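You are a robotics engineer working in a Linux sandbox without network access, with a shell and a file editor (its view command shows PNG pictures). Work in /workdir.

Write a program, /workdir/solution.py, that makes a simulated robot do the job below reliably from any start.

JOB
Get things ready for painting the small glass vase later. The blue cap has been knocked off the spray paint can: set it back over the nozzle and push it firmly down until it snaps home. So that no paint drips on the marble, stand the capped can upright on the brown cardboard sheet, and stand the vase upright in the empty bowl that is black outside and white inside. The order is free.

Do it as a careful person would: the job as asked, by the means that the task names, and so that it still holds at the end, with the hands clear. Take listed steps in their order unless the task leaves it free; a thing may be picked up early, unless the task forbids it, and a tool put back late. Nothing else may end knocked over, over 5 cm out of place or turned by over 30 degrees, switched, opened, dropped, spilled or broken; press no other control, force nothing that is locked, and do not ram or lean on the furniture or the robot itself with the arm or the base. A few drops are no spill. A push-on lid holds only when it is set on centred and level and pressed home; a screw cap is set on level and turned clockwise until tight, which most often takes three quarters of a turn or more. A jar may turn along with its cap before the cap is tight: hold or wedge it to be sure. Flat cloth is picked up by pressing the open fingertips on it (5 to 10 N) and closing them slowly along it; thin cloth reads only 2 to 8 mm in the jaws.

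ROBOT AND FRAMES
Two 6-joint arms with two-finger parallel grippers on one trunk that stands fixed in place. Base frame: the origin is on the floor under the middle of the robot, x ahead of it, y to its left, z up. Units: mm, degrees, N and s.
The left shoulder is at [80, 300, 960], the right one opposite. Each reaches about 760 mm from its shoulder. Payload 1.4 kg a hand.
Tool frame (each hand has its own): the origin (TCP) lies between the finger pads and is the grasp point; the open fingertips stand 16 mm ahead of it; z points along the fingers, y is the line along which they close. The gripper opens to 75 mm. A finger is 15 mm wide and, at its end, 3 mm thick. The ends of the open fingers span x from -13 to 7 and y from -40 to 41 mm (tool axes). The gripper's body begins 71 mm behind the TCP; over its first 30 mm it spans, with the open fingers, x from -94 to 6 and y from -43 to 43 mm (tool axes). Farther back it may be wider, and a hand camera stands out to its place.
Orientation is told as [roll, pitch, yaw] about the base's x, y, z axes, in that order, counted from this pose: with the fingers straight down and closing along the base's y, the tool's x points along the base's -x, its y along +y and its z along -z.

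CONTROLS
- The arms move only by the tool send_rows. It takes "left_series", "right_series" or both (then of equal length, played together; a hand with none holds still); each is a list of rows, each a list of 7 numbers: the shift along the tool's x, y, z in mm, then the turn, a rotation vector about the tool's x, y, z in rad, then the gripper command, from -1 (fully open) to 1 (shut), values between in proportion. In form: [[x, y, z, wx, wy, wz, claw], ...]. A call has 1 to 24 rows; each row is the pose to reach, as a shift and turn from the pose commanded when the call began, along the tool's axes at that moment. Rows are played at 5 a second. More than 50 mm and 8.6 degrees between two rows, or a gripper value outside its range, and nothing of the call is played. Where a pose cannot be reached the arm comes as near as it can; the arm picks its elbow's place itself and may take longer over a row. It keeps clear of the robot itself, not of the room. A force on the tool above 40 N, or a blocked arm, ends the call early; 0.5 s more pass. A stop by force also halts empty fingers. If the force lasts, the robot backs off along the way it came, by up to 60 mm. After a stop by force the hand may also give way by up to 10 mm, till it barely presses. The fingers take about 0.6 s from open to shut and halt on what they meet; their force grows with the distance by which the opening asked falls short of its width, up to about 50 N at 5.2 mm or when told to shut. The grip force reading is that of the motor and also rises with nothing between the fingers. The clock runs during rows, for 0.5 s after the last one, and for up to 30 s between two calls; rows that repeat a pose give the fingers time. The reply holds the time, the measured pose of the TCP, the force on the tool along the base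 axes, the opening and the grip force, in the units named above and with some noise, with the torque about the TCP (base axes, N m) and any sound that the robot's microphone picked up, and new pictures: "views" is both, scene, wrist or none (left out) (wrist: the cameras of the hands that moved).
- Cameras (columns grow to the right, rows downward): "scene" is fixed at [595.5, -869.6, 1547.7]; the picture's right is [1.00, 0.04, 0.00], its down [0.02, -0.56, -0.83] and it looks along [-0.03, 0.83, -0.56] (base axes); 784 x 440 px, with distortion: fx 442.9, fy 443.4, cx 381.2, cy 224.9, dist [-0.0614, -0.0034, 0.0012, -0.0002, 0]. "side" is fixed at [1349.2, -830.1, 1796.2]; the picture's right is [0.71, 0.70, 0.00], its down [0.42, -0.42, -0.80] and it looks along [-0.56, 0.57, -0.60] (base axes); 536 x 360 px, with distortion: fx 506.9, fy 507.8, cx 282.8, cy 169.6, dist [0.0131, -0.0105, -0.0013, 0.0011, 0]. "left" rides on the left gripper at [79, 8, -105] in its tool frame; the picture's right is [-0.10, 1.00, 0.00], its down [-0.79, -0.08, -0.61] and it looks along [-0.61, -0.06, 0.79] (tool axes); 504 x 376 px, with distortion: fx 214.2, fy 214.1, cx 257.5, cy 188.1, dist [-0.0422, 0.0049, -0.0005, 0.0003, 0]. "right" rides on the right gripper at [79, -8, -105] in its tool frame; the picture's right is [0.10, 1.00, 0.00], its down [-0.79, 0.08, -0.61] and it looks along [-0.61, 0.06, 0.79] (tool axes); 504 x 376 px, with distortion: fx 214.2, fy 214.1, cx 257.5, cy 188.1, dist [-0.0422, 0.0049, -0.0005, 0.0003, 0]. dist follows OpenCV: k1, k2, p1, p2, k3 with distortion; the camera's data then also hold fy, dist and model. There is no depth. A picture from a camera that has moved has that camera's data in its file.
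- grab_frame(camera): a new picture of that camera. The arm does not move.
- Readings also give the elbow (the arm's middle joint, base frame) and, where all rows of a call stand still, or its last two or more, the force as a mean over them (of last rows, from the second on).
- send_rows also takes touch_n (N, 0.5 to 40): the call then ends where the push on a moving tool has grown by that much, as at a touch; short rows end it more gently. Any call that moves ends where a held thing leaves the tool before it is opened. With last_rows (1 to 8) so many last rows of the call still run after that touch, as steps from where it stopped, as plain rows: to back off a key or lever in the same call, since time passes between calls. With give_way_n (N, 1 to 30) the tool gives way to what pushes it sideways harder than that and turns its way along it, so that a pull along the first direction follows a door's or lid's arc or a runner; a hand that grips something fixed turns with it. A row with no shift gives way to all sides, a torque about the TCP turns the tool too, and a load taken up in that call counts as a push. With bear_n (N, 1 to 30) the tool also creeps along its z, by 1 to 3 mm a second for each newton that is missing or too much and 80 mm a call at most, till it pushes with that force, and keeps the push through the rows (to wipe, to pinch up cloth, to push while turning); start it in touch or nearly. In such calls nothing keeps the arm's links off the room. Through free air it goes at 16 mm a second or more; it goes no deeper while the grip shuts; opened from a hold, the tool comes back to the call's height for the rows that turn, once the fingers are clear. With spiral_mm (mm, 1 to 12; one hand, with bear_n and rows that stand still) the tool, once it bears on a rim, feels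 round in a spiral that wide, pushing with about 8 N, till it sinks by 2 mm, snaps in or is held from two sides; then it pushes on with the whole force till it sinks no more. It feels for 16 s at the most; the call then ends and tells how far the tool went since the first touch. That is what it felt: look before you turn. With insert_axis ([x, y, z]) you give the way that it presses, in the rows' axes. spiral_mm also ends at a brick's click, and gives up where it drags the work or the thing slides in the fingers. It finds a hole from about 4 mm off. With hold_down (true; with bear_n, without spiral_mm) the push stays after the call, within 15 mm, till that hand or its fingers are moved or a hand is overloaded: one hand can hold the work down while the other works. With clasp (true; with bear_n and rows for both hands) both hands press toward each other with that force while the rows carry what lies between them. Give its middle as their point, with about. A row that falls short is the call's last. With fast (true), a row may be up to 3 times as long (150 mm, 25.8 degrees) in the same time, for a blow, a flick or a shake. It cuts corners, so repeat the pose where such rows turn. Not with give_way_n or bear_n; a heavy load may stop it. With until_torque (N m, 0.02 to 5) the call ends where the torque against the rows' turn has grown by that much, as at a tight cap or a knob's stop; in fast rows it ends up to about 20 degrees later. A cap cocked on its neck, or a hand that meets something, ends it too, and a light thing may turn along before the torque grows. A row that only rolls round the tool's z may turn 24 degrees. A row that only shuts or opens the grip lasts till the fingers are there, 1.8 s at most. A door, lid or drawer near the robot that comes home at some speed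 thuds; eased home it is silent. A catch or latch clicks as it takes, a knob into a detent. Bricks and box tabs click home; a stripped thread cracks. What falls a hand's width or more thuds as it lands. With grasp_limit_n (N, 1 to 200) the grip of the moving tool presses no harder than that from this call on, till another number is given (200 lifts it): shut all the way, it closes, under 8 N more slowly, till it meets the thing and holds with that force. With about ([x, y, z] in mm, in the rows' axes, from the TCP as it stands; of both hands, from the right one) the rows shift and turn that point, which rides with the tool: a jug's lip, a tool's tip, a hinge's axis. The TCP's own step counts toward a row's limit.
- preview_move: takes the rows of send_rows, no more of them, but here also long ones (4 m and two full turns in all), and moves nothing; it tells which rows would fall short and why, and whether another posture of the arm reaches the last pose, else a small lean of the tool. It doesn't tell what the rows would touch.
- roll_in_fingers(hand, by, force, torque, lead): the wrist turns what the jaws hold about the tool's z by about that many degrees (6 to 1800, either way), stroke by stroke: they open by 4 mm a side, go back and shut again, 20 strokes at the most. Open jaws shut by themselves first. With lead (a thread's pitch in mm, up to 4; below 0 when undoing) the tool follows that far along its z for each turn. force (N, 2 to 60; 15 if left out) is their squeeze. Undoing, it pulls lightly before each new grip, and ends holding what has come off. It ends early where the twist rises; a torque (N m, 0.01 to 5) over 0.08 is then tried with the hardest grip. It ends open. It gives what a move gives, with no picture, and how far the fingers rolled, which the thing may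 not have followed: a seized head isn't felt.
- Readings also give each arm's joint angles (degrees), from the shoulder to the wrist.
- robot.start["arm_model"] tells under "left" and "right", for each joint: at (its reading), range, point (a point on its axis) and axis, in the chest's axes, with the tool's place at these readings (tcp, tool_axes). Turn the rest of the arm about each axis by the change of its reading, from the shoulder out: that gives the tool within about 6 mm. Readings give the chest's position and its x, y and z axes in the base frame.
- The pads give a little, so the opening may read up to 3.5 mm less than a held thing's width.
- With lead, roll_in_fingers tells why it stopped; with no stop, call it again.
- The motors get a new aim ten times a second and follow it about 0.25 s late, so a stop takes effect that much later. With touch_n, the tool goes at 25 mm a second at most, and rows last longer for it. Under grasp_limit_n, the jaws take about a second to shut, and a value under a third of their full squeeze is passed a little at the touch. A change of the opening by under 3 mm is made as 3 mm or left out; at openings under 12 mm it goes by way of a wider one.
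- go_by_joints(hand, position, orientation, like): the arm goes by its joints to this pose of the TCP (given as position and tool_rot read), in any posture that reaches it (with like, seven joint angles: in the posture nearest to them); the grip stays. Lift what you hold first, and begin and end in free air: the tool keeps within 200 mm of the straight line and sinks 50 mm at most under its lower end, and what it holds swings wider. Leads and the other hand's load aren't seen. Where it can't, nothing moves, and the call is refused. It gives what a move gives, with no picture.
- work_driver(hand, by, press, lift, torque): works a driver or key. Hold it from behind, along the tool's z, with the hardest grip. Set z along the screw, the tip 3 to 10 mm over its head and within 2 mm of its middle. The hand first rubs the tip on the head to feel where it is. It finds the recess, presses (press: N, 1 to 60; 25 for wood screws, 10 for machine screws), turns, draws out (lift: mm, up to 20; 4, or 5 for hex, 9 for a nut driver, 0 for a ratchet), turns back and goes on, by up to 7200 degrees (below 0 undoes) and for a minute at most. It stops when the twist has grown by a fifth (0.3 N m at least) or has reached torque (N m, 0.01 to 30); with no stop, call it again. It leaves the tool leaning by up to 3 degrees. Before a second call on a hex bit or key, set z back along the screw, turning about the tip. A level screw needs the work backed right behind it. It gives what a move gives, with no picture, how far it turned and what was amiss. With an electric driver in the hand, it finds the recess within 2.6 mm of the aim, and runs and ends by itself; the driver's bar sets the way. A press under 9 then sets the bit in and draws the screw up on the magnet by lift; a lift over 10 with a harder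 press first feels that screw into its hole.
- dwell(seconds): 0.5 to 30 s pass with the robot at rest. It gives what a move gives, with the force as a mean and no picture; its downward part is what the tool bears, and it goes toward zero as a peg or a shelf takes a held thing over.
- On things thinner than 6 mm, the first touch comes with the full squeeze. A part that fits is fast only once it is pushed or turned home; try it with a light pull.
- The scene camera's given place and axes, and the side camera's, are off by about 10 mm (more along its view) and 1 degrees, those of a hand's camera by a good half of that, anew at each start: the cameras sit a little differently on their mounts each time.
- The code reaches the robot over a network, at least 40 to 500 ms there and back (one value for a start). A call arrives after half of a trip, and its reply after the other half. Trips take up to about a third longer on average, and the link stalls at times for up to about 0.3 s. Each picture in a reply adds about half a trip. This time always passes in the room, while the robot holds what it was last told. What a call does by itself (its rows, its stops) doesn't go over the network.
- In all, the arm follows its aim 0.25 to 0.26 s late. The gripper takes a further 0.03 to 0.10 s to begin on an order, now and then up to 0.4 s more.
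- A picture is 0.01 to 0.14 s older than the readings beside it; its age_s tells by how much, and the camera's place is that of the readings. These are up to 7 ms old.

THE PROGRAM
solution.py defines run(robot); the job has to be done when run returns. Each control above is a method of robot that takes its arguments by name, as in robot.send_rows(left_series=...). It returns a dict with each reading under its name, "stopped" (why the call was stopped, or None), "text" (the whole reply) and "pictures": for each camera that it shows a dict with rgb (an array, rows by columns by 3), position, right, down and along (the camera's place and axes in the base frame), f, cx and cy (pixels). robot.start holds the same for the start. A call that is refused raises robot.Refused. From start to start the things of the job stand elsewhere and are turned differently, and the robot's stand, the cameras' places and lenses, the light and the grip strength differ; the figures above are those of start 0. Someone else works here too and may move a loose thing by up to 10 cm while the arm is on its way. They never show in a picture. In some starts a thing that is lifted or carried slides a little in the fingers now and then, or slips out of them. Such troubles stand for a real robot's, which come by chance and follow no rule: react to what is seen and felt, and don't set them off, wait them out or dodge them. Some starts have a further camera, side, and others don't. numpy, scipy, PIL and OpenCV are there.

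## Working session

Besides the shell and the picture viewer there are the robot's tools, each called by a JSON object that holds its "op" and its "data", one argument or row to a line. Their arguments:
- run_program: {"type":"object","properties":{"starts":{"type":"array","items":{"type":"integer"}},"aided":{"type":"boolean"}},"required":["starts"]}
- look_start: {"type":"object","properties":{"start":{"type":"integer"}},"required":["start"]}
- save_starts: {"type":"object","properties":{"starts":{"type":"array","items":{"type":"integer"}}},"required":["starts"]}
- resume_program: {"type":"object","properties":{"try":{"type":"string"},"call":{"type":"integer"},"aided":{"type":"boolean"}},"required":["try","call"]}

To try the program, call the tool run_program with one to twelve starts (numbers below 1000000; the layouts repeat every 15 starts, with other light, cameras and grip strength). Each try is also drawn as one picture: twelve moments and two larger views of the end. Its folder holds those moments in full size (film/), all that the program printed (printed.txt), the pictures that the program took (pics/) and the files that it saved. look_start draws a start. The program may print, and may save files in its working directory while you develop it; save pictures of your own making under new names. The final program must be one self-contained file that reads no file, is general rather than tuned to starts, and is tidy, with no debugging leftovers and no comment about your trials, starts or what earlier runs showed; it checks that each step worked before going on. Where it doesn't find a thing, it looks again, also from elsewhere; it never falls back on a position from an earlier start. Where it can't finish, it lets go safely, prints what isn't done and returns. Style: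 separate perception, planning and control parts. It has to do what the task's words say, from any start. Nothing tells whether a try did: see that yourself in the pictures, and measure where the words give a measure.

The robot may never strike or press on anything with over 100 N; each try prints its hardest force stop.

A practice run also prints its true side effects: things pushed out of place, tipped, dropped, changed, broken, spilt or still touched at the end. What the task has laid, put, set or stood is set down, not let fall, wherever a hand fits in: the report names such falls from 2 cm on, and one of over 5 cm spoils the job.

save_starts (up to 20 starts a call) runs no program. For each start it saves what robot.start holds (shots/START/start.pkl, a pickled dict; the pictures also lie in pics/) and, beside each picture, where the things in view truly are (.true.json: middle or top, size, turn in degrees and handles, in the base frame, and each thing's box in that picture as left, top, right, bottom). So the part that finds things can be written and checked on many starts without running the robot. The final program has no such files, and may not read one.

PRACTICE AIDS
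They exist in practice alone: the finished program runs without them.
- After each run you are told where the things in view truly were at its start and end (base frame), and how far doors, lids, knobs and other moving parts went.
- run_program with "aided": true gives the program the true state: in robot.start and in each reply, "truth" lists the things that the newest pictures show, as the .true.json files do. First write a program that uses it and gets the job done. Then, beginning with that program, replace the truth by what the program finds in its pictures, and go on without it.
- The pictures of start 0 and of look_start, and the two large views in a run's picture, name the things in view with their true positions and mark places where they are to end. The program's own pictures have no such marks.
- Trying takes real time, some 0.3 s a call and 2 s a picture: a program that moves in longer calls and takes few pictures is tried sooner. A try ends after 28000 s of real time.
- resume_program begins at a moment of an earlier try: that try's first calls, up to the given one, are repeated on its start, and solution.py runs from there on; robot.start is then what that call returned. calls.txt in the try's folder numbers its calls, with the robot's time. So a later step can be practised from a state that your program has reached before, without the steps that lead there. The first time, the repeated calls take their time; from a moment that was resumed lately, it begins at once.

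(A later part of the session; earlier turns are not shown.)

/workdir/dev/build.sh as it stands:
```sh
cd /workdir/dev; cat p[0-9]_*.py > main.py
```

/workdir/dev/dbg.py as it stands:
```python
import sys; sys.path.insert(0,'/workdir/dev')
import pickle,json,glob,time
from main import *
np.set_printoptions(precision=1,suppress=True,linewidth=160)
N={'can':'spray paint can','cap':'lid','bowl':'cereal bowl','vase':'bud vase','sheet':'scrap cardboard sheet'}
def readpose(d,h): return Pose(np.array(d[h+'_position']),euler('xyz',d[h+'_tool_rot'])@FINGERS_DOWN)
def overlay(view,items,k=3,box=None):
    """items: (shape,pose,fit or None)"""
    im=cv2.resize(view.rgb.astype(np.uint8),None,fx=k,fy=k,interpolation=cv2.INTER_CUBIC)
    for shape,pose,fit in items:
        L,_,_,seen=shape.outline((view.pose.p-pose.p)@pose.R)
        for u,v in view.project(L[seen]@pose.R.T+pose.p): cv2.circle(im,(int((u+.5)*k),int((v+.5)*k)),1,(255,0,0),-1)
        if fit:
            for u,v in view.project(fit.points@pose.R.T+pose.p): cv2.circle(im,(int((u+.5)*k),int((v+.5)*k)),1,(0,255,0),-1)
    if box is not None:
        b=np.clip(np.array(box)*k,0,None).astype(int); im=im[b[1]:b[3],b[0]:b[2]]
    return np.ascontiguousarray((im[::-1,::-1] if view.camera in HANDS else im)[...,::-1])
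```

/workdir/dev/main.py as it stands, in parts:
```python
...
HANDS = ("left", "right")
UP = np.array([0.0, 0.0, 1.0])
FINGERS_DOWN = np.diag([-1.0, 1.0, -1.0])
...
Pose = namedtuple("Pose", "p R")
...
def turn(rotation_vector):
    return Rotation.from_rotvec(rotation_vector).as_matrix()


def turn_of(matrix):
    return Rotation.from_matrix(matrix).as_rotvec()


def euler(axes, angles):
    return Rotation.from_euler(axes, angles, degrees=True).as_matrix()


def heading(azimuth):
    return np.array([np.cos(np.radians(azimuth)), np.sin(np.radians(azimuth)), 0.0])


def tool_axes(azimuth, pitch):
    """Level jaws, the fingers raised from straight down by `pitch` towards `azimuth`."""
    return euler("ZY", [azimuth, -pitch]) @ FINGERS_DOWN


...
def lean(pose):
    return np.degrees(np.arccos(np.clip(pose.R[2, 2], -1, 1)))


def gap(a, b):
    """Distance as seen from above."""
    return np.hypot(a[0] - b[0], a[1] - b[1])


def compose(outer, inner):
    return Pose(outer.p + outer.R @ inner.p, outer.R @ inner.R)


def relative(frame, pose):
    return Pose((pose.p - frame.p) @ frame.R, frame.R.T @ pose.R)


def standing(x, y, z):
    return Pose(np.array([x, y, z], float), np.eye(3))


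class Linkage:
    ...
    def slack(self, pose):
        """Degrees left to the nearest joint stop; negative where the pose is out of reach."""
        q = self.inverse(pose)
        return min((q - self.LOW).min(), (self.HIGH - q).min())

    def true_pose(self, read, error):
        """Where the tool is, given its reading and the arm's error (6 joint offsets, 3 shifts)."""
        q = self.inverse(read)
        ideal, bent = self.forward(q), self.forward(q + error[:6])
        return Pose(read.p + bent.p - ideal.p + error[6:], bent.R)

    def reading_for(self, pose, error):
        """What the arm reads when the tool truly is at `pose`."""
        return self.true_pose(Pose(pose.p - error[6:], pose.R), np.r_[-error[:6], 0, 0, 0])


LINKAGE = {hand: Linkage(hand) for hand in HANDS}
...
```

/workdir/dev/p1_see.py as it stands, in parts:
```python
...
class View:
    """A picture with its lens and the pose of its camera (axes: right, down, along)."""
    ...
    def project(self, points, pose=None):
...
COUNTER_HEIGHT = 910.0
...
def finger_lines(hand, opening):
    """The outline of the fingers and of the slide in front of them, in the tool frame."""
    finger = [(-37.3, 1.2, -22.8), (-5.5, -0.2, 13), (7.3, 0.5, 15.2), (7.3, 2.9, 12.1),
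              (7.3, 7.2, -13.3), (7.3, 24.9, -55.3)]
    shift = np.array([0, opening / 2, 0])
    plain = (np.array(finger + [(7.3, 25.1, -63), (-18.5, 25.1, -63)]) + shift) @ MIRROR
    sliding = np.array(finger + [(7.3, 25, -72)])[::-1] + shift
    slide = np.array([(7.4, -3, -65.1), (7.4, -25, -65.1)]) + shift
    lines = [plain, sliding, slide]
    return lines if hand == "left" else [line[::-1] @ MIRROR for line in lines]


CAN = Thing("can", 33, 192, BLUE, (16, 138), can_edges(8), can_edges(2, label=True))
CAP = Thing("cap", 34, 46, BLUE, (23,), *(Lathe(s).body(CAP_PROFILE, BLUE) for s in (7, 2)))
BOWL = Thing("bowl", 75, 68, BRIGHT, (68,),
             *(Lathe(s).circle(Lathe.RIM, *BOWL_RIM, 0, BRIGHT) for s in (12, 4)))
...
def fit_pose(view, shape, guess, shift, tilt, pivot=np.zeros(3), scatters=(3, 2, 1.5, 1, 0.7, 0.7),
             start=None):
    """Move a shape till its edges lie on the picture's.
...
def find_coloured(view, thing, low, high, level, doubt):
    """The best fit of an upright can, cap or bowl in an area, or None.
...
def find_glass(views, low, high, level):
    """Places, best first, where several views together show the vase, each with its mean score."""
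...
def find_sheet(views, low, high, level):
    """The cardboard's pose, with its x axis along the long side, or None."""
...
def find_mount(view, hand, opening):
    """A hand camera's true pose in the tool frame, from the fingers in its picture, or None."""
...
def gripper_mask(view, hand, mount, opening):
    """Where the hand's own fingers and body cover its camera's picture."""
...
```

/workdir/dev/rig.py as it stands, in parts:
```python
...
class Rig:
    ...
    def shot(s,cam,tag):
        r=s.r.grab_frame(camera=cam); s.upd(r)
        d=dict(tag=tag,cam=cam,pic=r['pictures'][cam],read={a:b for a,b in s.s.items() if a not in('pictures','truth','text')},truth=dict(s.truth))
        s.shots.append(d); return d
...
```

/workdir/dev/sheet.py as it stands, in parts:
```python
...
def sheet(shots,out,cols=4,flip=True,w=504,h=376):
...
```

View /workdir/pics/z.png

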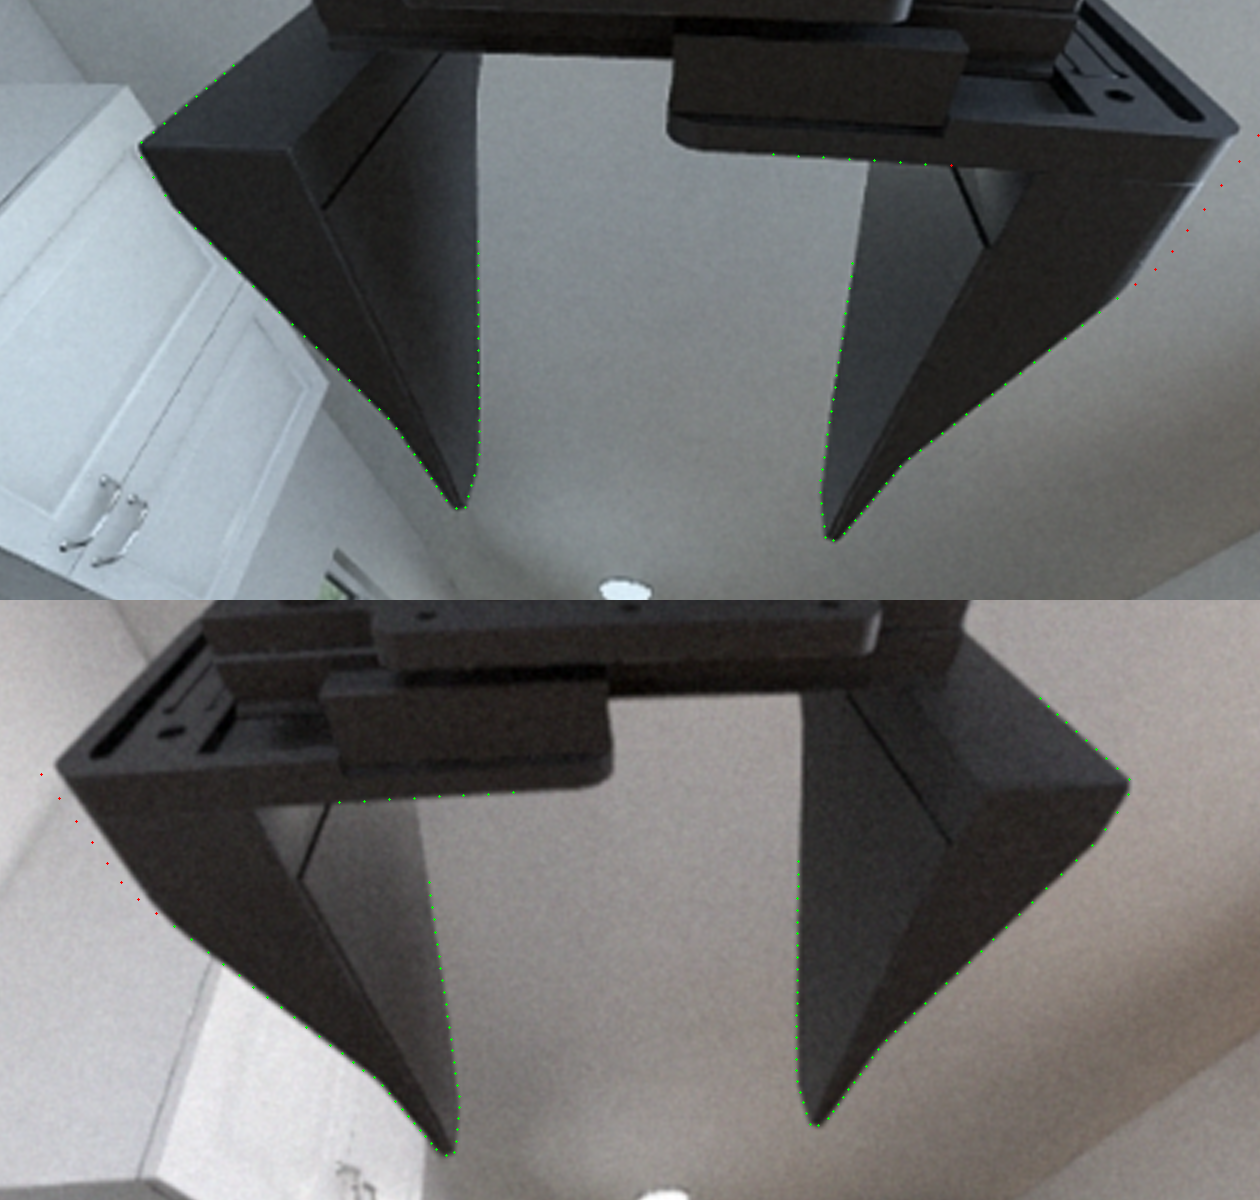

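```bash
cd /workdir/dev; python3 - <<'E'
s=open('p1_see.py').read()
s=s.replace("""    finger = [(-37.3, 1.2, -22.8), (-5.5, -0.2, 13), (7.3, 0.5, 15.2), (7.3, 2.9, 12.1),
              (7.3, 7.2, -13.3), (7.3, 24.9, -55.3)]""","""    finger = [(-37.3, 1.2, -22.8), (-5.5, -0.2, 13), (7.3, 0.5, 15.2), (7.3, 2.9, 12.1), (7.3, 7.2, -13.3)]""")
s=s.replace("finger + [(7.3, 25.1, -63), (-18.5, 25.1, -63)]","finger + [(7.3, 24.9, -55.3), (7.3, 25.1, -63), (-18.5, 25.1, -63)]")
s=s.replace("finger + [(7.3, 25, -72)]","finger + [(6.9, 23.2, -51.1), (5.2, 24.5, -71)]")
open('p1_see.py','w').write(s)
E
cat > p2_cal.py <<'E'
Sighting = namedtuple("Sighting", "view thing fit")
Calibration = namedtuple("Calibration", "errors level places")

LANDMARKS = (CAN, CAP, BOWL)
ARM_DOUBT = np.array([0.6, 0.6, 0.6, 2.5, 2.5, 2.5, 12, 5, 4])  # joints (degrees), base (mm)
FIXED_DOUBT = np.array([10, 10, 10, 1, 1, 1.0])  # a fixed camera's place (mm) and axes (degrees)


def camera_pose(view, errors, mounts):
    """The true pose of the camera that took a view, given the errors of arms and fixed cameras."""
    error = errors[view.camera]
    if view.camera in HANDS:
        return compose(LINKAGE[view.camera].true_pose(view.read, error), mounts[view.camera])
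    return Pose(view.stated.p + error[:3], turn(np.radians(error[3:])) @ view.stated.R)


def agreeing(sightings):
    """Of the sightings of one thing, the best supported group that puts it in about one place."""
    groups = [[b for b in sightings if gap(a.fit.pose.p, b.fit.pose.p) < 70] for a in sightings]
    return max(groups, key=lambda group: sum(s.fit.support ** 3 for s in group), default=[])


def calibrate(sightings, cameras, mounts):
    """Find the errors of arms and cameras that make all views agree on where the landmarks stand."""
    doubts = [ARM_DOUBT if camera in HANDS else FIXED_DOUBT for camera in cameras]
    cuts = np.cumsum([len(d) for d in doubts] + [1])
    groups = {t.name: agreeing([s for s in sightings if s.thing is t]) for t in LANDMARKS}
    names = [name for name in groups if groups[name]]
    kept = [s for name in names for s in groups[name]]
    first = np.r_[np.zeros(cuts[-2]), COUNTER_HEIGHT,
                  np.ravel([np.median([s.fit.pose.p[:2] for s in groups[n]], axis=0) for n in names])]
    doubt = np.concatenate(doubts + [[5], np.full(2 * len(names), 300)])

    def unpack(x):
        *errors, (level,), places = np.split(x, cuts)
        return Calibration(dict(zip(cameras, errors)), level,
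                           {n: np.r_[xy, level] for n, xy in zip(names, places.reshape(-1, 2))})

    def misses(x):
        errors, _, places = unpack(x)
        poses = {id(s.view): s.view for s in kept}
        poses = {key: camera_pose(view, errors, mounts) for key, view in poses.items()}
        return [((view.project(fit.points + places[thing.name], poses[id(view)]) - fit.pixels)
                 * fit.normals).sum(-1) for view, thing, fit in kept]

    def residuals(x):
        return np.concatenate([m * 7 / np.sqrt(len(m)) for m in misses(x)] + [(x - first) / doubt])

    x = first
    while kept:
        x = least_squares(residuals, x, loss="soft_l1", x_scale=doubt.clip(0, 10), ftol=1e-4).x
        spread = [np.sqrt((m ** 2).mean()) for m in misses(x)]
        if max(spread) < 1.2:
            break
        del kept[int(np.argmax(spread))]
    return unpack(x), kept


E
cat > p4_ctl.py <<'E'
# ======================================================================================
# Control
# ======================================================================================

OPEN, SHUT = -1.0, 1.0


class Link:
    """The connection to the robot, with its newest readings and what its microphone has heard."""

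    def __init__(self, robot):
        self.robot, self.readings, self.heard = robot, robot.start, []

    def call(self, name, **arguments):
        reply = getattr(self.robot, name)(**arguments)
        if "left_position" in reply:
            self.readings = reply
        return reply

    def read_pose(self, hand):
        axes = euler("xyz", self.readings[hand + "_tool_rot"]) @ FINGERS_DOWN
        return Pose(np.array(self.readings[hand + "_position"], float), axes)

    def view(self, camera):
        if camera in HANDS:
            self.call("dwell", seconds=0.5)
        picture = self.call("grab_frame", camera=camera)["pictures"][camera]
        return View(camera, picture, self.read_pose(camera) if camera in HANDS else None)


class Arm:
    """Moves one hand between true poses, making up for the arm's known error and its slack."""

    def __init__(self, link, hand):
        self.link, self.hand, self.linkage = link, hand, LINKAGE[hand]
        self.error = np.zeros(9)
        self.claw = OPEN

    @property
    def pose(self):
        return self.linkage.true_pose(self.link.read_pose(self.hand), self.error)

    @property
    def opening(self):
        return self.link.readings[self.hand + "_opening"]

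    @property
    def force(self):
        return np.array(self.link.readings[self.hand + "_contact_force"], float)

    def play(self, rows, **options):
        series = [[float(v) for v in row] + [self.claw] for row in rows]
        return self.link.call("send_rows", **{self.hand + "_series": series}, **options)

    def move(self, target, speed=150, **options):
        """One straight move with soft ends, at about `speed` mm/s."""
        step = relative(self.link.read_pose(self.hand), self.linkage.reading_for(target, self.error))
        whole = np.r_[step.p, turn_of(step.R)]
        seconds = max(np.linalg.norm(whole[:3]) / speed, np.degrees(np.linalg.norm(whole[3:])) / 26)
        count = int(np.ceil(5 * seconds)) + (seconds > 0.2)
        if count > 24:
            here = self.pose
            way = relative(here, target)
            reply = self.move(compose(here, Pose(way.p / 2, turn(turn_of(way.R) / 2))), speed, **options)
            return reply if reply["stopped"] else self.move(target, speed, **options)
        t = np.arange(1, max(count, 1) + 1) / max(count, 1)
        return self.play(np.outer(t - 0.08 * np.sin(2 * np.pi * t), whole), **options)

    def settle(self, target, tolerance=1.0, tries=4, speed=150):
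        """Move, then correct till the hand is within `tolerance` mm (and a third as many degrees)."""
        for _ in range(tries):
            reply = self.move(target, speed)
            left = relative(self.pose, target)
            if reply["stopped"] or max(np.linalg.norm(left.p),
                                       3 * np.degrees(np.linalg.norm(turn_of(left.R)))) < tolerance:
                break
        return reply

    def grip(self, claw, rows=4, **options):
        self.claw = claw
        return self.play(np.zeros((rows, 6)), **options)


E
sh build.sh; cat > rec.py <<'E'
"""Recording proxy and helpers for experiments."""
from dbg import *
class Rec:
    def __init__(s,robot,verbose=False):
        s.r=robot; s.start=robot.start; s.Refused=robot.Refused; s.calls=[]; s.truth={}; s.verbose=verbose; s.upd(robot.start)
    def upd(s,r):
        for t in r.get('truth',[]): s.truth[t['name']]=t
    def __getattr__(s,n):
        f=getattr(s.r,n)
        def g(**k):
            r=f(**k); s.upd(r); s.calls.append((n,k,r))
            ex=[l for l in r['text'].split('\n') if not l.startswith(('time','left_','right_','chest','taken')) and 'allow a turn' not in l]
            if ex: print('   >>',len(s.calls),r.get('time'),ex)
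            return r
        return g
    def save(s): pickle.dump(dict(start=s.start,calls=s.calls),open('rec.pkl','wb'))
    def at(s,n): return np.array(s.truth[N[n]]['centre'])
def polar(h,r,az,z,th):
    a=-az if h=='left' else az
    return Pose(LINKAGE[h].base*[1,1,0]+r*heading(a)+z*UP,tool_axes(a,th))
def az_of(h,p): b=LINKAGE[h].base; return np.degrees(np.arctan2(p[1]-b[1],p[0]-b[0]))
class Exp:
    def __init__(s,robot):
        s.rec=Rec(robot); s.link=Link(s.rec); s.arms={h:Arm(s.link,h) for h in HANDS}; s.mounts={}
        s.cams=list(HANDS)+[c for c in robot.start['pictures'] if c not in HANDS]
        s.errors={c:np.zeros(9 if c in HANDS else 6) for c in s.cams}
    def view(s,c):
        v=s.link.view(c); v.pose=camera_pose(v,s.errors,s.mounts)
        if c in HANDS: v.gripper=gripper_mask(v,c,s.mounts[c],s.arms[c].opening)
        return v
    def survey(s):
        views=[]
        for h,a in s.arms.items():
            p=a.pose.p; a.move(Pose(np.array([min(p[0],330),p[1],max(p[2],1010)]),tool_axes(0,12))); a.move(polar(h,250,0,1140,33)); a.move(polar(h,310,0,1220,72))
            s.mounts[h]=find_mount(s.link.view(h),h,a.opening)
            for P in((330,15,1160,55),(300,35,1170,43),(250,8,1140,32)):
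                a.move(polar(h,*P)); views.append(s.view(h))
        views+=[s.view(c) for c in s.cams[2:]]
        t=time.time()
        S=[Sighting(v,T,f) for v in views for T in LANDMARKS if (f:=find_coloured(v,T,(330,-520),(880,450),910,5 if v.camera in HANDS else 1.5))]
        t1=time.time(); cal,kept=calibrate(S,s.cams,s.mounts); t2=time.time()
        print('sightings',len(S),'kept',len(kept),'t',round(t1-t,1),round(t2-t1,1),'level',cal.level)
        s.errors=cal.errors; s.level=cal.level; s.places=cal.places
        for h in HANDS: s.arms[h].error=cal.errors[h]; print(h,cal.errors[h])
        for v in views: v.pose=camera_pose(v,s.errors,s.mounts)
        s.sheet=find_sheet(views,(330,-600),(880,450),s.level); s.places['sheet']=s.sheet.p; t3=time.time()
        g=find_glass(views,(330,-450),(850,450),s.level); s.places['vase']=g[0][1]; print('glass',[(round(float(a),2),b) for a,b in g],'t',round(t3-t2,1),round(time.time()-t3,1))
        for n,p in s.places.items(): print(n,p,(p-s.rec.at(n))[:2] if s.rec.truth else '')
    def find(s,c,T,r=120,z=0):
        v=s.view(c); p=s.places[T.name]; f=find_coloured(v,T,p[:2]-r,p[:2]+r,s.level+z,.7)
        print('  find',T.name,c,f and (round(f.support,2),f.pose.p,round(lean(f.pose),1),f.pose.p-p))
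        if f: s.places[T.name]=f.pose.p
        return v,f
    def show(s,h,tag,target=None):
        a=s.arms[h]; r=s.link.readings
        print(f'{tag:10s}',r['time'],'p',a.pose.p,'err',None if target is None else (a.pose.p-target.p,np.degrees(turn_of(target.R.T@a.pose.R))),'F',a.force,'o',a.opening,r[h+'_grip_force'])
E
cd ..; cat > solution.py <<'E'
import sys; sys.path.insert(0,'/workdir/dev')
from rec import *
def run(robot):
    e=Exp(robot)
    try: go(e)
    finally: e.rec.save()
def go(e):
    e.survey(); h='right'; a=e.arms[h]; th=70; H=112
    def at(back,up=0,T='can'):
        p=e.places[T]; az=az_of(h,p); return Pose(p+(H+up)*UP-back*heading(az),tool_axes(az,th))
    a.move(at(170,90)); e.find(h,CAN)
    for back,up in((120,20),(75,0),(45,0),(-6,0)):
        t=at(back,up); a.move(t,80); e.show(h,'move',t); a.settle(t); e.show(h,'settle',t); v,f=e.find(h,CAN)
    a.grip(SHUT,6,grasp_limit_n=30); e.show(h,'grip'); v,f=e.find(h,CAN)
    held=relative(a.pose,standing(*e.places['can'])); print('held',held.p)
    P=a.pose; t=Pose(P.p+20*UP,P.R); a.move(t,40); e.show(h,'lift',t); a.settle(t); e.show(h,'lift',t)
    v=e.view(h); f=fit_pose(v,CAN.fine,compose(a.pose,held),8,4,UP*110); print('in hand',f.support,f.pose.p,f.pose.R[:,2]*57.3,e.rec.truth['spray paint can'])
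    g=e.sheet.p+[-30,0,3.5]; e.places['can']=g; t=at(-6,18); a.move(t,100); e.show(h,'carry',t); a.settle(t); e.show(h,'carry',t)
    for k in range(12):
        a.play([np.r_[a.pose.R.T@(-3*UP),0,0,0]]); e.show(h,'down'); e.link.call('grab_frame',camera=h); print('    ',e.rec.truth['spray paint can']['foot_top_z'],e.rec.truth['spray paint can']['tilt'])
    a.grip(OPEN); e.show(h,'open'); P=a.pose; t=Pose(P.p-80*heading(az_of(h,P.p)),P.R); a.move(t,60); e.show(h,'back',t); e.find(h,CAN,z=3.5); print(e.rec.truth['spray paint can'])
    a.move(at(170,110))
E
```

```text
(no output)
```

{"op": "run_program", "data": {
  "starts": [2],
  "aided": true
}}

```text
start 2: the program ran to its end; ended at 132 s after 103 calls; force stops 0; side effects: spray card was pushed out of place; picture: runs/006_start2/film.png
truly, at the start (base frame, mm): spray paint can middle [604.0, -118.0, 998.0], turned 162.0 degrees; spray card top [602.0, -376.0, 913.0], turned -179.0 degrees; bud vase middle [523.0, 183.0, 968.0], turned -102.0 degrees; cereal bowl middle [685.0, 194.0, 944.0], turned 51.0 degrees; scrap cardboard sheet middle [602.0, -376.0, 912.0], turned -179.0 degrees; lid middle [570.0, -20.0, 933.0], turned -90.0 degrees; spray button middle [604.0, -118.0, 1096.0], slid to -0.0 (shut 0.0, open 3.0); left pot cupboard door middle [502.0, 381.0, 484.0], turned to 0.0 degrees (shut 0.0, open 108.0)
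truly, at the end (base frame, mm): spray paint can middle [560.0, -373.0, 1000.0], turned 144.0 degrees; spray card top [579.0, -564.0, 914.0], turned -152.0 degrees; bud vase middle [523.0, 183.0, 968.0], turned -102.0 degrees; cereal bowl middle [685.0, 194.0, 944.0], turned 51.0 degrees; spray button middle [557.0, -368.0, 1098.0], slid to -0.0 (shut 0.0, open 3.0); scrap cardboard sheet middle [579.0, -564.0, 912.0], turned -152.0 degrees; lid middle [570.0, -20.0, 933.0], turned -90.0 degrees
truly, parts that move: spray button slides from 0 (shut) to 3 (open) mm: -0 at the start, -0 to -0 on the way, -0 at the end; left pot cupboard door turns from 0 (shut) to 108 (open) degrees: 0 at the start, 0 to 0 on the way, 0 at the end; top tool unit drawer slides from 0 (shut) to 475 (open) mm: 0 at the start, 0 to 0 on the way, 0 at the end; kitchen scale tare button slides from 0 (shut) to 2 (open) mm: -0 at the start, -0 to -0 on the way, -0 at the end
]
   >> 73 111.0 ['stops so far: 1']
   >> 74 111.9 ['stops so far: 1']
carry      111.9 p [ 574.4 -386.2 1042. ] err (array([-2. , -5.1, -0.8]), array([ 1.4,  0.2, -1. ])) F [-1.7  1.  -6.4] o 64.8 31.9
   >> 75 112.7 ['stops so far: 1']
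down       112.7 p [ 577.4 -387.3 1047. ] err None F [-0.5  0.  -5.9] o 64.8 31.8
     [927.0, 1111.0] 4
   >> 77 113.8 ['stops so far: 1']
down       113.8 p [ 578.2 -388.2 1049.6] err None F [ 4.4 -0.1 -2.9] o 64.8 31.3
     [930.0, 1113.0] 3
   >> 79 114.8 ['stops so far: 1']
down       114.8 p [ 579.8 -388.5 1051.5] err None F [ 0.5 -0.5 -3.1] o 64.8 31.7
     [933.0, 1115.0] 3
   >> 81 115.9 ['stops so far: 1']
down       115.9 p [ 579.8 -388.9 1051.6] err None F [ 1.  -0.2 -2.2] o 64.8 31.2
     [933.0, 1114.0] 3
   >> 83 117.0 ['stops so far: 1']
down       117.0 p [ 580.  -388.7 1050.4] err None F [-0.1  0.6 -1.2] o 64.8 31.6
     [933.0, 1113.0] 2
   >> 85 118.0 ['stops so far: 1']
down       118.0 p [ 580.4 -388.6 1047.9] err None F [ 0.2  0.3 -2. ] o 64.8 31.5
     [930.0, 1111.0] 2
   >> 87 119.1 ['stops so far: 1']
down       119.1 p [ 580.7 -389.2 1045.8] err None F [ 0.4 -0.4 -1.6] o 64.8 31.7
     [928.0, 1109.0] 2
   >> 89 120.2 ['stops so far: 1']
down       120.2 p [ 581.3 -389.2 1042.2] err None F [-0.8  0.5 -2.1] o 64.8 31.6
     [925.0, 1105.0] 2
   >> 91 121.2 ['stops so far: 1']
down       121.2 p [ 583.1 -389.9 1037.9] err None F [-0.2  0.5 -0.5] o 64.8 31.6
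     [920.0, 1101.0] 2
   >> 93 122.3 ['stops so far: 1']
down       122.3 p [ 583.6 -389.4 1035.7] err None F [ 0.1  0.3 -1.2] o 64.8 31.3
     [918.0, 1099.0] 2
   >> 95 123.4 ['stops so far: 1']
down       123.4 p [ 583.8 -390.2 1033.6] err None F [ 0.9  0.7 -1.2] o 64.8 31.9
     [916.0, 1096.0] 2
   >> 97 124.5 ['stops so far: 1']
down       124.5 p [ 583.6 -390.1 1032.1] err None F [ 0.7  0.5 -0.4] o 64.8 31.2
     [915.0, 1095.0] 2
   >> 99 126.3 ['stops so far: 1']
open       126.3 p [ 591.6 -391.9 1049.7] err None F [-0.8  0.1 -2.4] o 74.8 0.0
   >> 100 128.6 ['stops so far: 1']
back       128.6 p [ 518.4 -379.7 1061.3] err (array([ 5.7, -1.4, 11.5]), array([ 0. , -2.3,  0. ])) F [ 5.  -1.   2.2] o 74.8 0.1
   >> 101 129.7 ['stops so far: 1']
  find can right (np.float64(0.91), array([ 562. , -386.7,  915.9]), np.float64(3.4), array([-8.4, -6.5,  3.1]))
{'name': 'spray paint can', 'centre': [560.0, -373.0, 1000.0], 'size': [66.0, 66.0, 177.0], 'yaw': 144.0, 'tilt': 4, 'foot_top_z': [909.0, 1092.0]}
   >> 103 131.8 ['stops so far: 1']
```

```bash
cd /workdir; d=$(ls -d runs/* | tail -1); echo $d; head -c 6000 $d/printed.txt
```

```text
runs/006_start2
sightings 24 kept 24 t 18.4 2.4 level 911.4691365787463
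left [-0.5 -1.   0.9 -1.2 -1.8 -2.2  1.1 -1.4  3.5]
right [-0.3 -0.4 -0.5  4.1  1.9 -0.3 15.7  2.1 -3.2]
glass [(0.47, array([524. , 181. , 911.5])), (0.38, array([ 602. , -123. ,  911.5])), (0.28, array([568. , -24. , 911.5]))] t 10.7 19.5
can [ 603.9 -121.8  911.5] [-0.1 -3.8]
cap [570.3 -23.8 911.5] [ 0.3 -3.8]
bowl [685.2 189.6 911.5] [ 0.2 -4.4]
sheet [ 600.4 -380.2  909.3] [-1.6 -4.2]
vase [524.  181.  911.5] [ 1. -2.]
  find can right (np.float64(0.96), array([ 607.6, -123.3,  912.9]), np.float64(0.4), array([ 3.7, -1.5,  1.4]))
move       71.6 p [ 492.1 -159.  1046.5] err (array([-1.3,  1.1,  1.6]), array([-0.2,  0. , -0.1])) F [-0.5 -1.3  2.1] o 75.0 0.0
settle     75.0 p [ 493.  -160.4 1042.2] err (array([-0.3, -0.3, -2.7]), array([-0. ,  0.2, -0.1])) F [-2.2 -0.5 -1.7] o 75.0 0.2
  find can right (np.float64(0.94), array([ 609.8, -125.2,  913.2]), np.float64(0.3), array([ 2.3, -1.9,  0.4]))
move       78.1 p [ 536.9 -147.3 1026.9] err (array([-1.4,  0.7,  1.7]), array([-0.2,  0.6,  0. ])) F [-3.7 -1.5 -0.5] o 75.0 0.0
settle     80.7 p [ 538.9 -147.9 1024.8] err (array([ 0.5,  0.1, -0.4]), array([ 0. , -0.2,  0. ])) F [0.4 0.6 1.4] o 75.0 0.0
  find can right (np.float64(0.97), array([ 610.6, -126.8,  913.6]), np.float64(0.5), array([ 0.7, -1.5,  0.3]))
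move       83.4 p [ 564.7 -141.7 1022.3] err (array([-2.9, -1.5, -3.2]), array([0. , 0.5, 0.1])) F [-5.  -0.5 -1.6] o 75.0 0.1
settle     86.8 p [ 567.7 -139.8 1024.4] err (array([ 0.1,  0.5, -1.2]), array([-0. ,  0.1,  0. ])) F [-0.6  0.5 -1.4] o 75.0 0.1
  find can right (np.float64(0.89), array([ 610.3, -126.3,  914.3]), np.float64(0.4), array([-0.3,  0.5,  0.7]))
move       89.9 p [ 615.5 -125.3 1035.6] err (array([-0.6, -0.8,  9.3]), array([ 0.1, -1. ,  0.1])) F [-7.3 -0.6 -2.1] o 75.0 0.1
settle     93.3 p [ 616.5 -124.6 1025.6] err (array([ 0.4, -0.2, -0.7]), array([0., 0., 0.])) F [ 0.3 -0.2  0.2] o 75.0 0.0
  find can right (np.float64(0.89), array([ 610.1, -127.4,  914.6]), np.float64(0.5), array([-0.2, -1.2,  0.3]))
grip       97.0 p [ 615.7 -124.4 1024.3] err None F [-0.1 -0.6  1.5] o 65.0 25.7
  find can right (np.float64(0.75), array([ 610.1, -127.1,  914.3]), np.float64(0.5), array([ 0. ,  0.3, -0.3]))
held [105.4  -0.9  32.3]
lift       99.9 p [ 611.8 -126.9 1025. ] err (array([ -4. ,  -2.5, -19.3]), array([0.1, 3. , 0. ])) F [-5.9 -1.8 -4.5] o 65.0 25.8
   >> 67 103.0 ['stops so far: 1', 'stopped in row 1 (right hand): the arm was blocked; the commanded pose is now the measured one']
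lift       103.0 p [ 611.3 -125.5 1024.5] err (array([ -4.4,  -1. , -19.9]), array([-0.1,  3.3, -0. ])) F [-0.5 -1.1 -0.6] o 65.0 26.0
   >> 68 104.1 ['stops so far: 1']
in hand 0.7616822429906542 [ 605.4 -128.   915.4] [-0.5  0.3 57.3] {'name': 'spray paint can', 'centre': [599.0, -119.0, 999.0], 'size': [66.0, 66.0, 177.0], 'yaw': 162.0, 'tilt': 0, 'foot_top_z': [910.0, 1087.0]}
   >> 70 108.0 ['stops so far: 1']
carry      108.0 p [ 576.4 -355.4 1028. ] err (array([  0.1,  25.7, -14.8]), array([-4.8,  2.3,  2.7])) F [6.3 2.3 0.6] o 64.9 31.4
   >> 71 109.3 ['stops so far: 1']
   >> 72 110.2 ['stops so far: 1']
   >> 73 111.0 ['stops so far: 1']
   >> 74 111.9 ['stops so far: 1']
carry      111.9 p [ 574.4 -386.2 1042. ] err (array([-2. , -5.1, -0.8]), array([ 1.4,  0.2, -1. ])) F [-1.7  1.  -6.4] o 64.8 31.9
   >> 75 112.7 ['stops so far: 1']
down       112.7 p [ 577.4 -387.3 1047. ] err None F [-0.5  0.  -5.9] o 64.8 31.8
     [927.0, 1111.0] 4
   >> 77 113.8 ['stops so far: 1']
down       113.8 p [ 578.2 -388.2 1049.6] err None F [ 4.4 -0.1 -2.9] o 64.8 31.3
     [930.0, 1113.0] 3
   >> 79 114.8 ['stops so far: 1']
down       114.8 p [ 579.8 -388.5 1051.5] err None F [ 0.5 -0.5 -3.1] o 64.8 31.7
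     [933.0, 1115.0] 3
   >> 81 115.9 ['stops so far: 1']
down       115.9 p [ 579.8 -388.9 1051.6] err None F [ 1.  -0.2 -2.2] o 64.8 31.2
     [933.0, 1114.0] 3
   >> 83 117.0 ['stops so far: 1']
down       117.0 p [ 580.  -388.7 1050.4] err None F [-0.1  0.6 -1.2] o 64.8 31.6
     [933.0, 1113.0] 2
   >> 85 118.0 ['stops so far: 1']
down       118.0 p [ 580.4 -388.6 1047.9] err None F [ 0.2  0.3 -2. ] o 64.8 31.5
     [930.0, 1111.0] 2
   >> 87 119.1 ['stops so far: 1']
down       119.1 p [ 580.7 -389.2 1045.8] err None F [ 0.4 -0.4 -1.6] o 64.8 31.7
     [928.0, 1109.0] 2
   >> 89 120.2 ['stops so far: 1']
down       120.2 p [ 581.3 -389.2 1042.2] err None F [-0.8  0.5 -2.1] o 64.8 31.6
     [925.0, 1105.0] 2
   >> 91 121.2 ['stops so far: 1']
down       121.2 p [ 583.1 -389.9 1037.9] err None F [-0.2  0.5 -0.5] o 64.8 31.6
     [920.0, 1101.0] 2
   >> 93 122.3 ['stops so far: 1']
down       122.3 p [ 583.6 -389.4 1035.7] err None F [ 0.1  0.3 -1.2] o 64.8 31.3
     [918.0, 1099.0] 2
   >> 95 123.4 ['stops so far: 1']
down       123.4 p [ 583.8 -390.2 1033.6] err None F [ 0.9  0.7 -1.2] o 64.8 31.9
     [916.0, 1096.0] 2
   >> 97 124.5 ['stops so far: 1']
down       124.5 p [ 583.6 -390.1 1032.1] err None F [ 0.7  0.5 -0.4] o 64.8 31.2
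     [915.0, 1095.0] 2
   >> 99 126.3 ['stops so far: 1']
open       126.3 p [ 591.6 -391.9 1049.7] err None F [-0.8  0.1 -2.4] o 74.8 0.0
   >> 100 128.6 ['stops so far: 1']
back       128.6 p [ 518.4 -379.7 1061.3] err (array([ 5.7, -1.4, 11.5]), array([ 0. , -2.3,  0. ])) F [ 5.  -1.   2.2] o 74.8 0.1
   >> 101 129.7 ['stops so far: 1']
  find can right (np.float64(0.91), array([ 562. , -386.7,  915.9]), np.float64(3.4), array([-8.4, -6.5,  3.1]))
{'name': 'spray paint can', 'centre': [560.0, -373.0, 1000.0], 'size': [66.0, 66.0, 177.0], 'yaw': 144.0, 'tilt': 4, 'foot_top_z': [909.0, 1092.0]}
   >> 103 131.8 ['stops so far: 1']
```

```bash
cd /workdir; ls; ls dev; wc -l dev/*.py; cat dev/build.sh; cat dev/p0_head.py
```

```text
crop.py
dev
pics
runs
shots
solution.py
start0
V.pkl
__pycache__
build.sh
dbg.py
kin.py
main.py
p0_head.py
p1_see.py
p2_cal.py
p4_ctl.py
poses.pkl
rec.py
rig.py
sheet.py
t1.py
t2.py
t3.py
t4.py
t5.py
t6.py
t7.py
t8.py
vis.py
   17 dev/dbg.py
   46 dev/kin.py
  662 dev/main.py
  134 dev/p0_head.py
  387 dev/p1_see.py
   58 dev/p2_cal.py
   83 dev/p4_ctl.py
   56 dev/rec.py
   39 dev/rig.py
   16 dev/sheet.py
   16 dev/t1.py
   19 dev/t2.py
   63 dev/t3.py
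   48 dev/t4.py
   21 dev/t5.py
   16 dev/t6.py
   22 dev/t7.py
   13 dev/t8.py
  132 dev/vis.py
 1848 total
cd /workdir/dev; cat p[0-9]_*.py > main.py
"""Cap the spray can, stand it on the cardboard sheet and stand the glass vase in the bowl.

The parts, in order: geometry, perception, planning, control and the job itself.
Units are mm, degrees, N and s; places are in the robot's base frame.
"""
from collections import namedtuple
from functools import cached_property

import cv2
import numpy as np
from scipy.ndimage import gaussian_filter1d
from scipy.optimize import least_squares
from scipy.spatial.transform import Rotation

# ======================================================================================
# Geometry
# ======================================================================================

HANDS = ("left", "right")
UP = np.array([0.0, 0.0, 1.0])
FINGERS_DOWN = np.diag([-1.0, 1.0, -1.0])
MIRROR = np.diag([1.0, -1.0, 1.0])

Pose = namedtuple("Pose", "p R")


def unit(v):
    return v / (np.linalg.norm(v, axis=-1, keepdims=True) + 1e-12)


def turn(rotation_vector):
    return Rotation.from_rotvec(rotation_vector).as_matrix()


def turn_of(matrix):
    return Rotation.from_matrix(matrix).as_rotvec()


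def euler(axes, angles):
    return Rotation.from_euler(axes, angles, degrees=True).as_matrix()


def heading(azimuth):
    return np.array([np.cos(np.radians(azimuth)), np.sin(np.radians(azimuth)), 0.0])


def tool_axes(azimuth, pitch):
    """Level jaws, the fingers raised from straight down by `pitch` towards `azimuth`."""
    return euler("ZY", [azimuth, -pitch]) @ FINGERS_DOWN


def righting(axis):
    """The smallest turn that makes `axis` point up."""
    w = np.cross(axis, UP)
    return turn(unit(w) * np.arctan2(np.linalg.norm(w), axis[2]))


def lean(pose):
    return np.degrees(np.arccos(np.clip(pose.R[2, 2], -1, 1)))


def gap(a, b):
    """Distance as seen from above."""
    return np.hypot(a[0] - b[0], a[1] - b[1])


def compose(outer, inner):
    return Pose(outer.p + outer.R @ inner.p, outer.R @ inner.R)


def relative(frame, pose):
    return Pose((pose.p - frame.p) @ frame.R, frame.R.T @ pose.R)


def standing(x, y, z):
    return Pose(np.array([x, y, z], float), np.eye(3))


class Linkage:
    """One arm's kinematics; the left arm is the mirror image of the right."""

    BASE = np.array([60.0, -300.0, 960.0])
    SHOULDER, UPPER_ARM, FOREARM, WRIST, FOREARM_BEND = 20.0, 264.0, 252.3, 74.0, 13.76
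    TCP = np.array([43.9, 0.0, 166.2])
    LOW = np.array([-148.0, -88.0, 20.0, -88.0, 2.0, -118.0])
    HIGH = np.array([173.0, 118.0, 175.0, 88.0, 178.0, 118.0])

    def __init__(self, hand):
        self.flip = MIRROR if hand == "left" else np.eye(3)
        self.base = self.flip @ self.BASE

    def forward(self, q):
        upper, fore = np.radians([q[1], q[1] + q[2] - self.FOREARM_BEND])
        reach = self.SHOULDER + self.UPPER_ARM * np.sin(upper) + self.FOREARM * np.sin(fore)
        rise = self.UPPER_ARM * np.cos(upper) + self.FOREARM * np.cos(fore)
        wrist = euler("ZY", [q[0], q[1] + q[2] + q[3] - 180])
        R = wrist @ euler("XZ", [90 - q[4], -q[5]]) @ FINGERS_DOWN
        p = self.BASE + reach * heading(q[0]) + rise * UP - self.WRIST * wrist[:, 2] + R @ self.TCP
        return Pose(self.flip @ p, self.flip @ R @ self.flip)

    def inverse(self, pose):
        """Joint angles for a pose; beyond the arm's length those of the stretched arm."""
        R = self.flip @ pose.R @ self.flip
        centre = self.flip @ pose.p - R @ self.TCP - self.BASE
        yaw = np.degrees(np.arctan2(centre[1], centre[0]))
        in_plane = euler("z", -yaw) @ R @ FINGERS_DOWN
        pitch, swing, roll = Rotation.from_matrix(in_plane).as_euler("YXZ", degrees=True)
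        x = np.hypot(*centre[:2]) - self.SHOULDER + self.WRIST * np.sin(np.radians(pitch))
        z = centre[2] + self.WRIST * np.cos(np.radians(pitch))
        a, b = self.UPPER_ARM, self.FOREARM
        bend = np.arccos(np.clip((x * x + z * z - a * a - b * b) / (2 * a * b), -1, 1))
        shoulder = np.degrees(np.arctan2(x, z) - np.arctan2(b * np.sin(bend), a + b * np.cos(bend)))
        elbow = np.degrees(bend) + self.FOREARM_BEND
        return np.array([yaw, shoulder, elbow, pitch + 180 - shoulder - elbow, 90 - swing, -roll])

    def slack(self, pose):
        """Degrees left to the nearest joint stop; negative where the pose is out of reach."""
        q = self.inverse(pose)
        return min((q - self.LOW).min(), (self.HIGH - q).min())

    def true_pose(self, read, error):
        """Where the tool is, given its reading and the arm's error (6 joint offsets, 3 shifts)."""
        q = self.inverse(read)
        ideal, bent = self.forward(q), self.forward(q + error[:6])
        return Pose(read.p + bent.p - ideal.p + error[6:], bent.R)

    def reading_for(self, pose, error):
        """What the arm reads when the tool truly is at `pose`."""
        return self.true_pose(Pose(pose.p - error[6:], pose.R), np.r_[-error[:6], 0, 0, 0])


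LINKAGE = {hand: Linkage(hand) for hand in HANDS}
```

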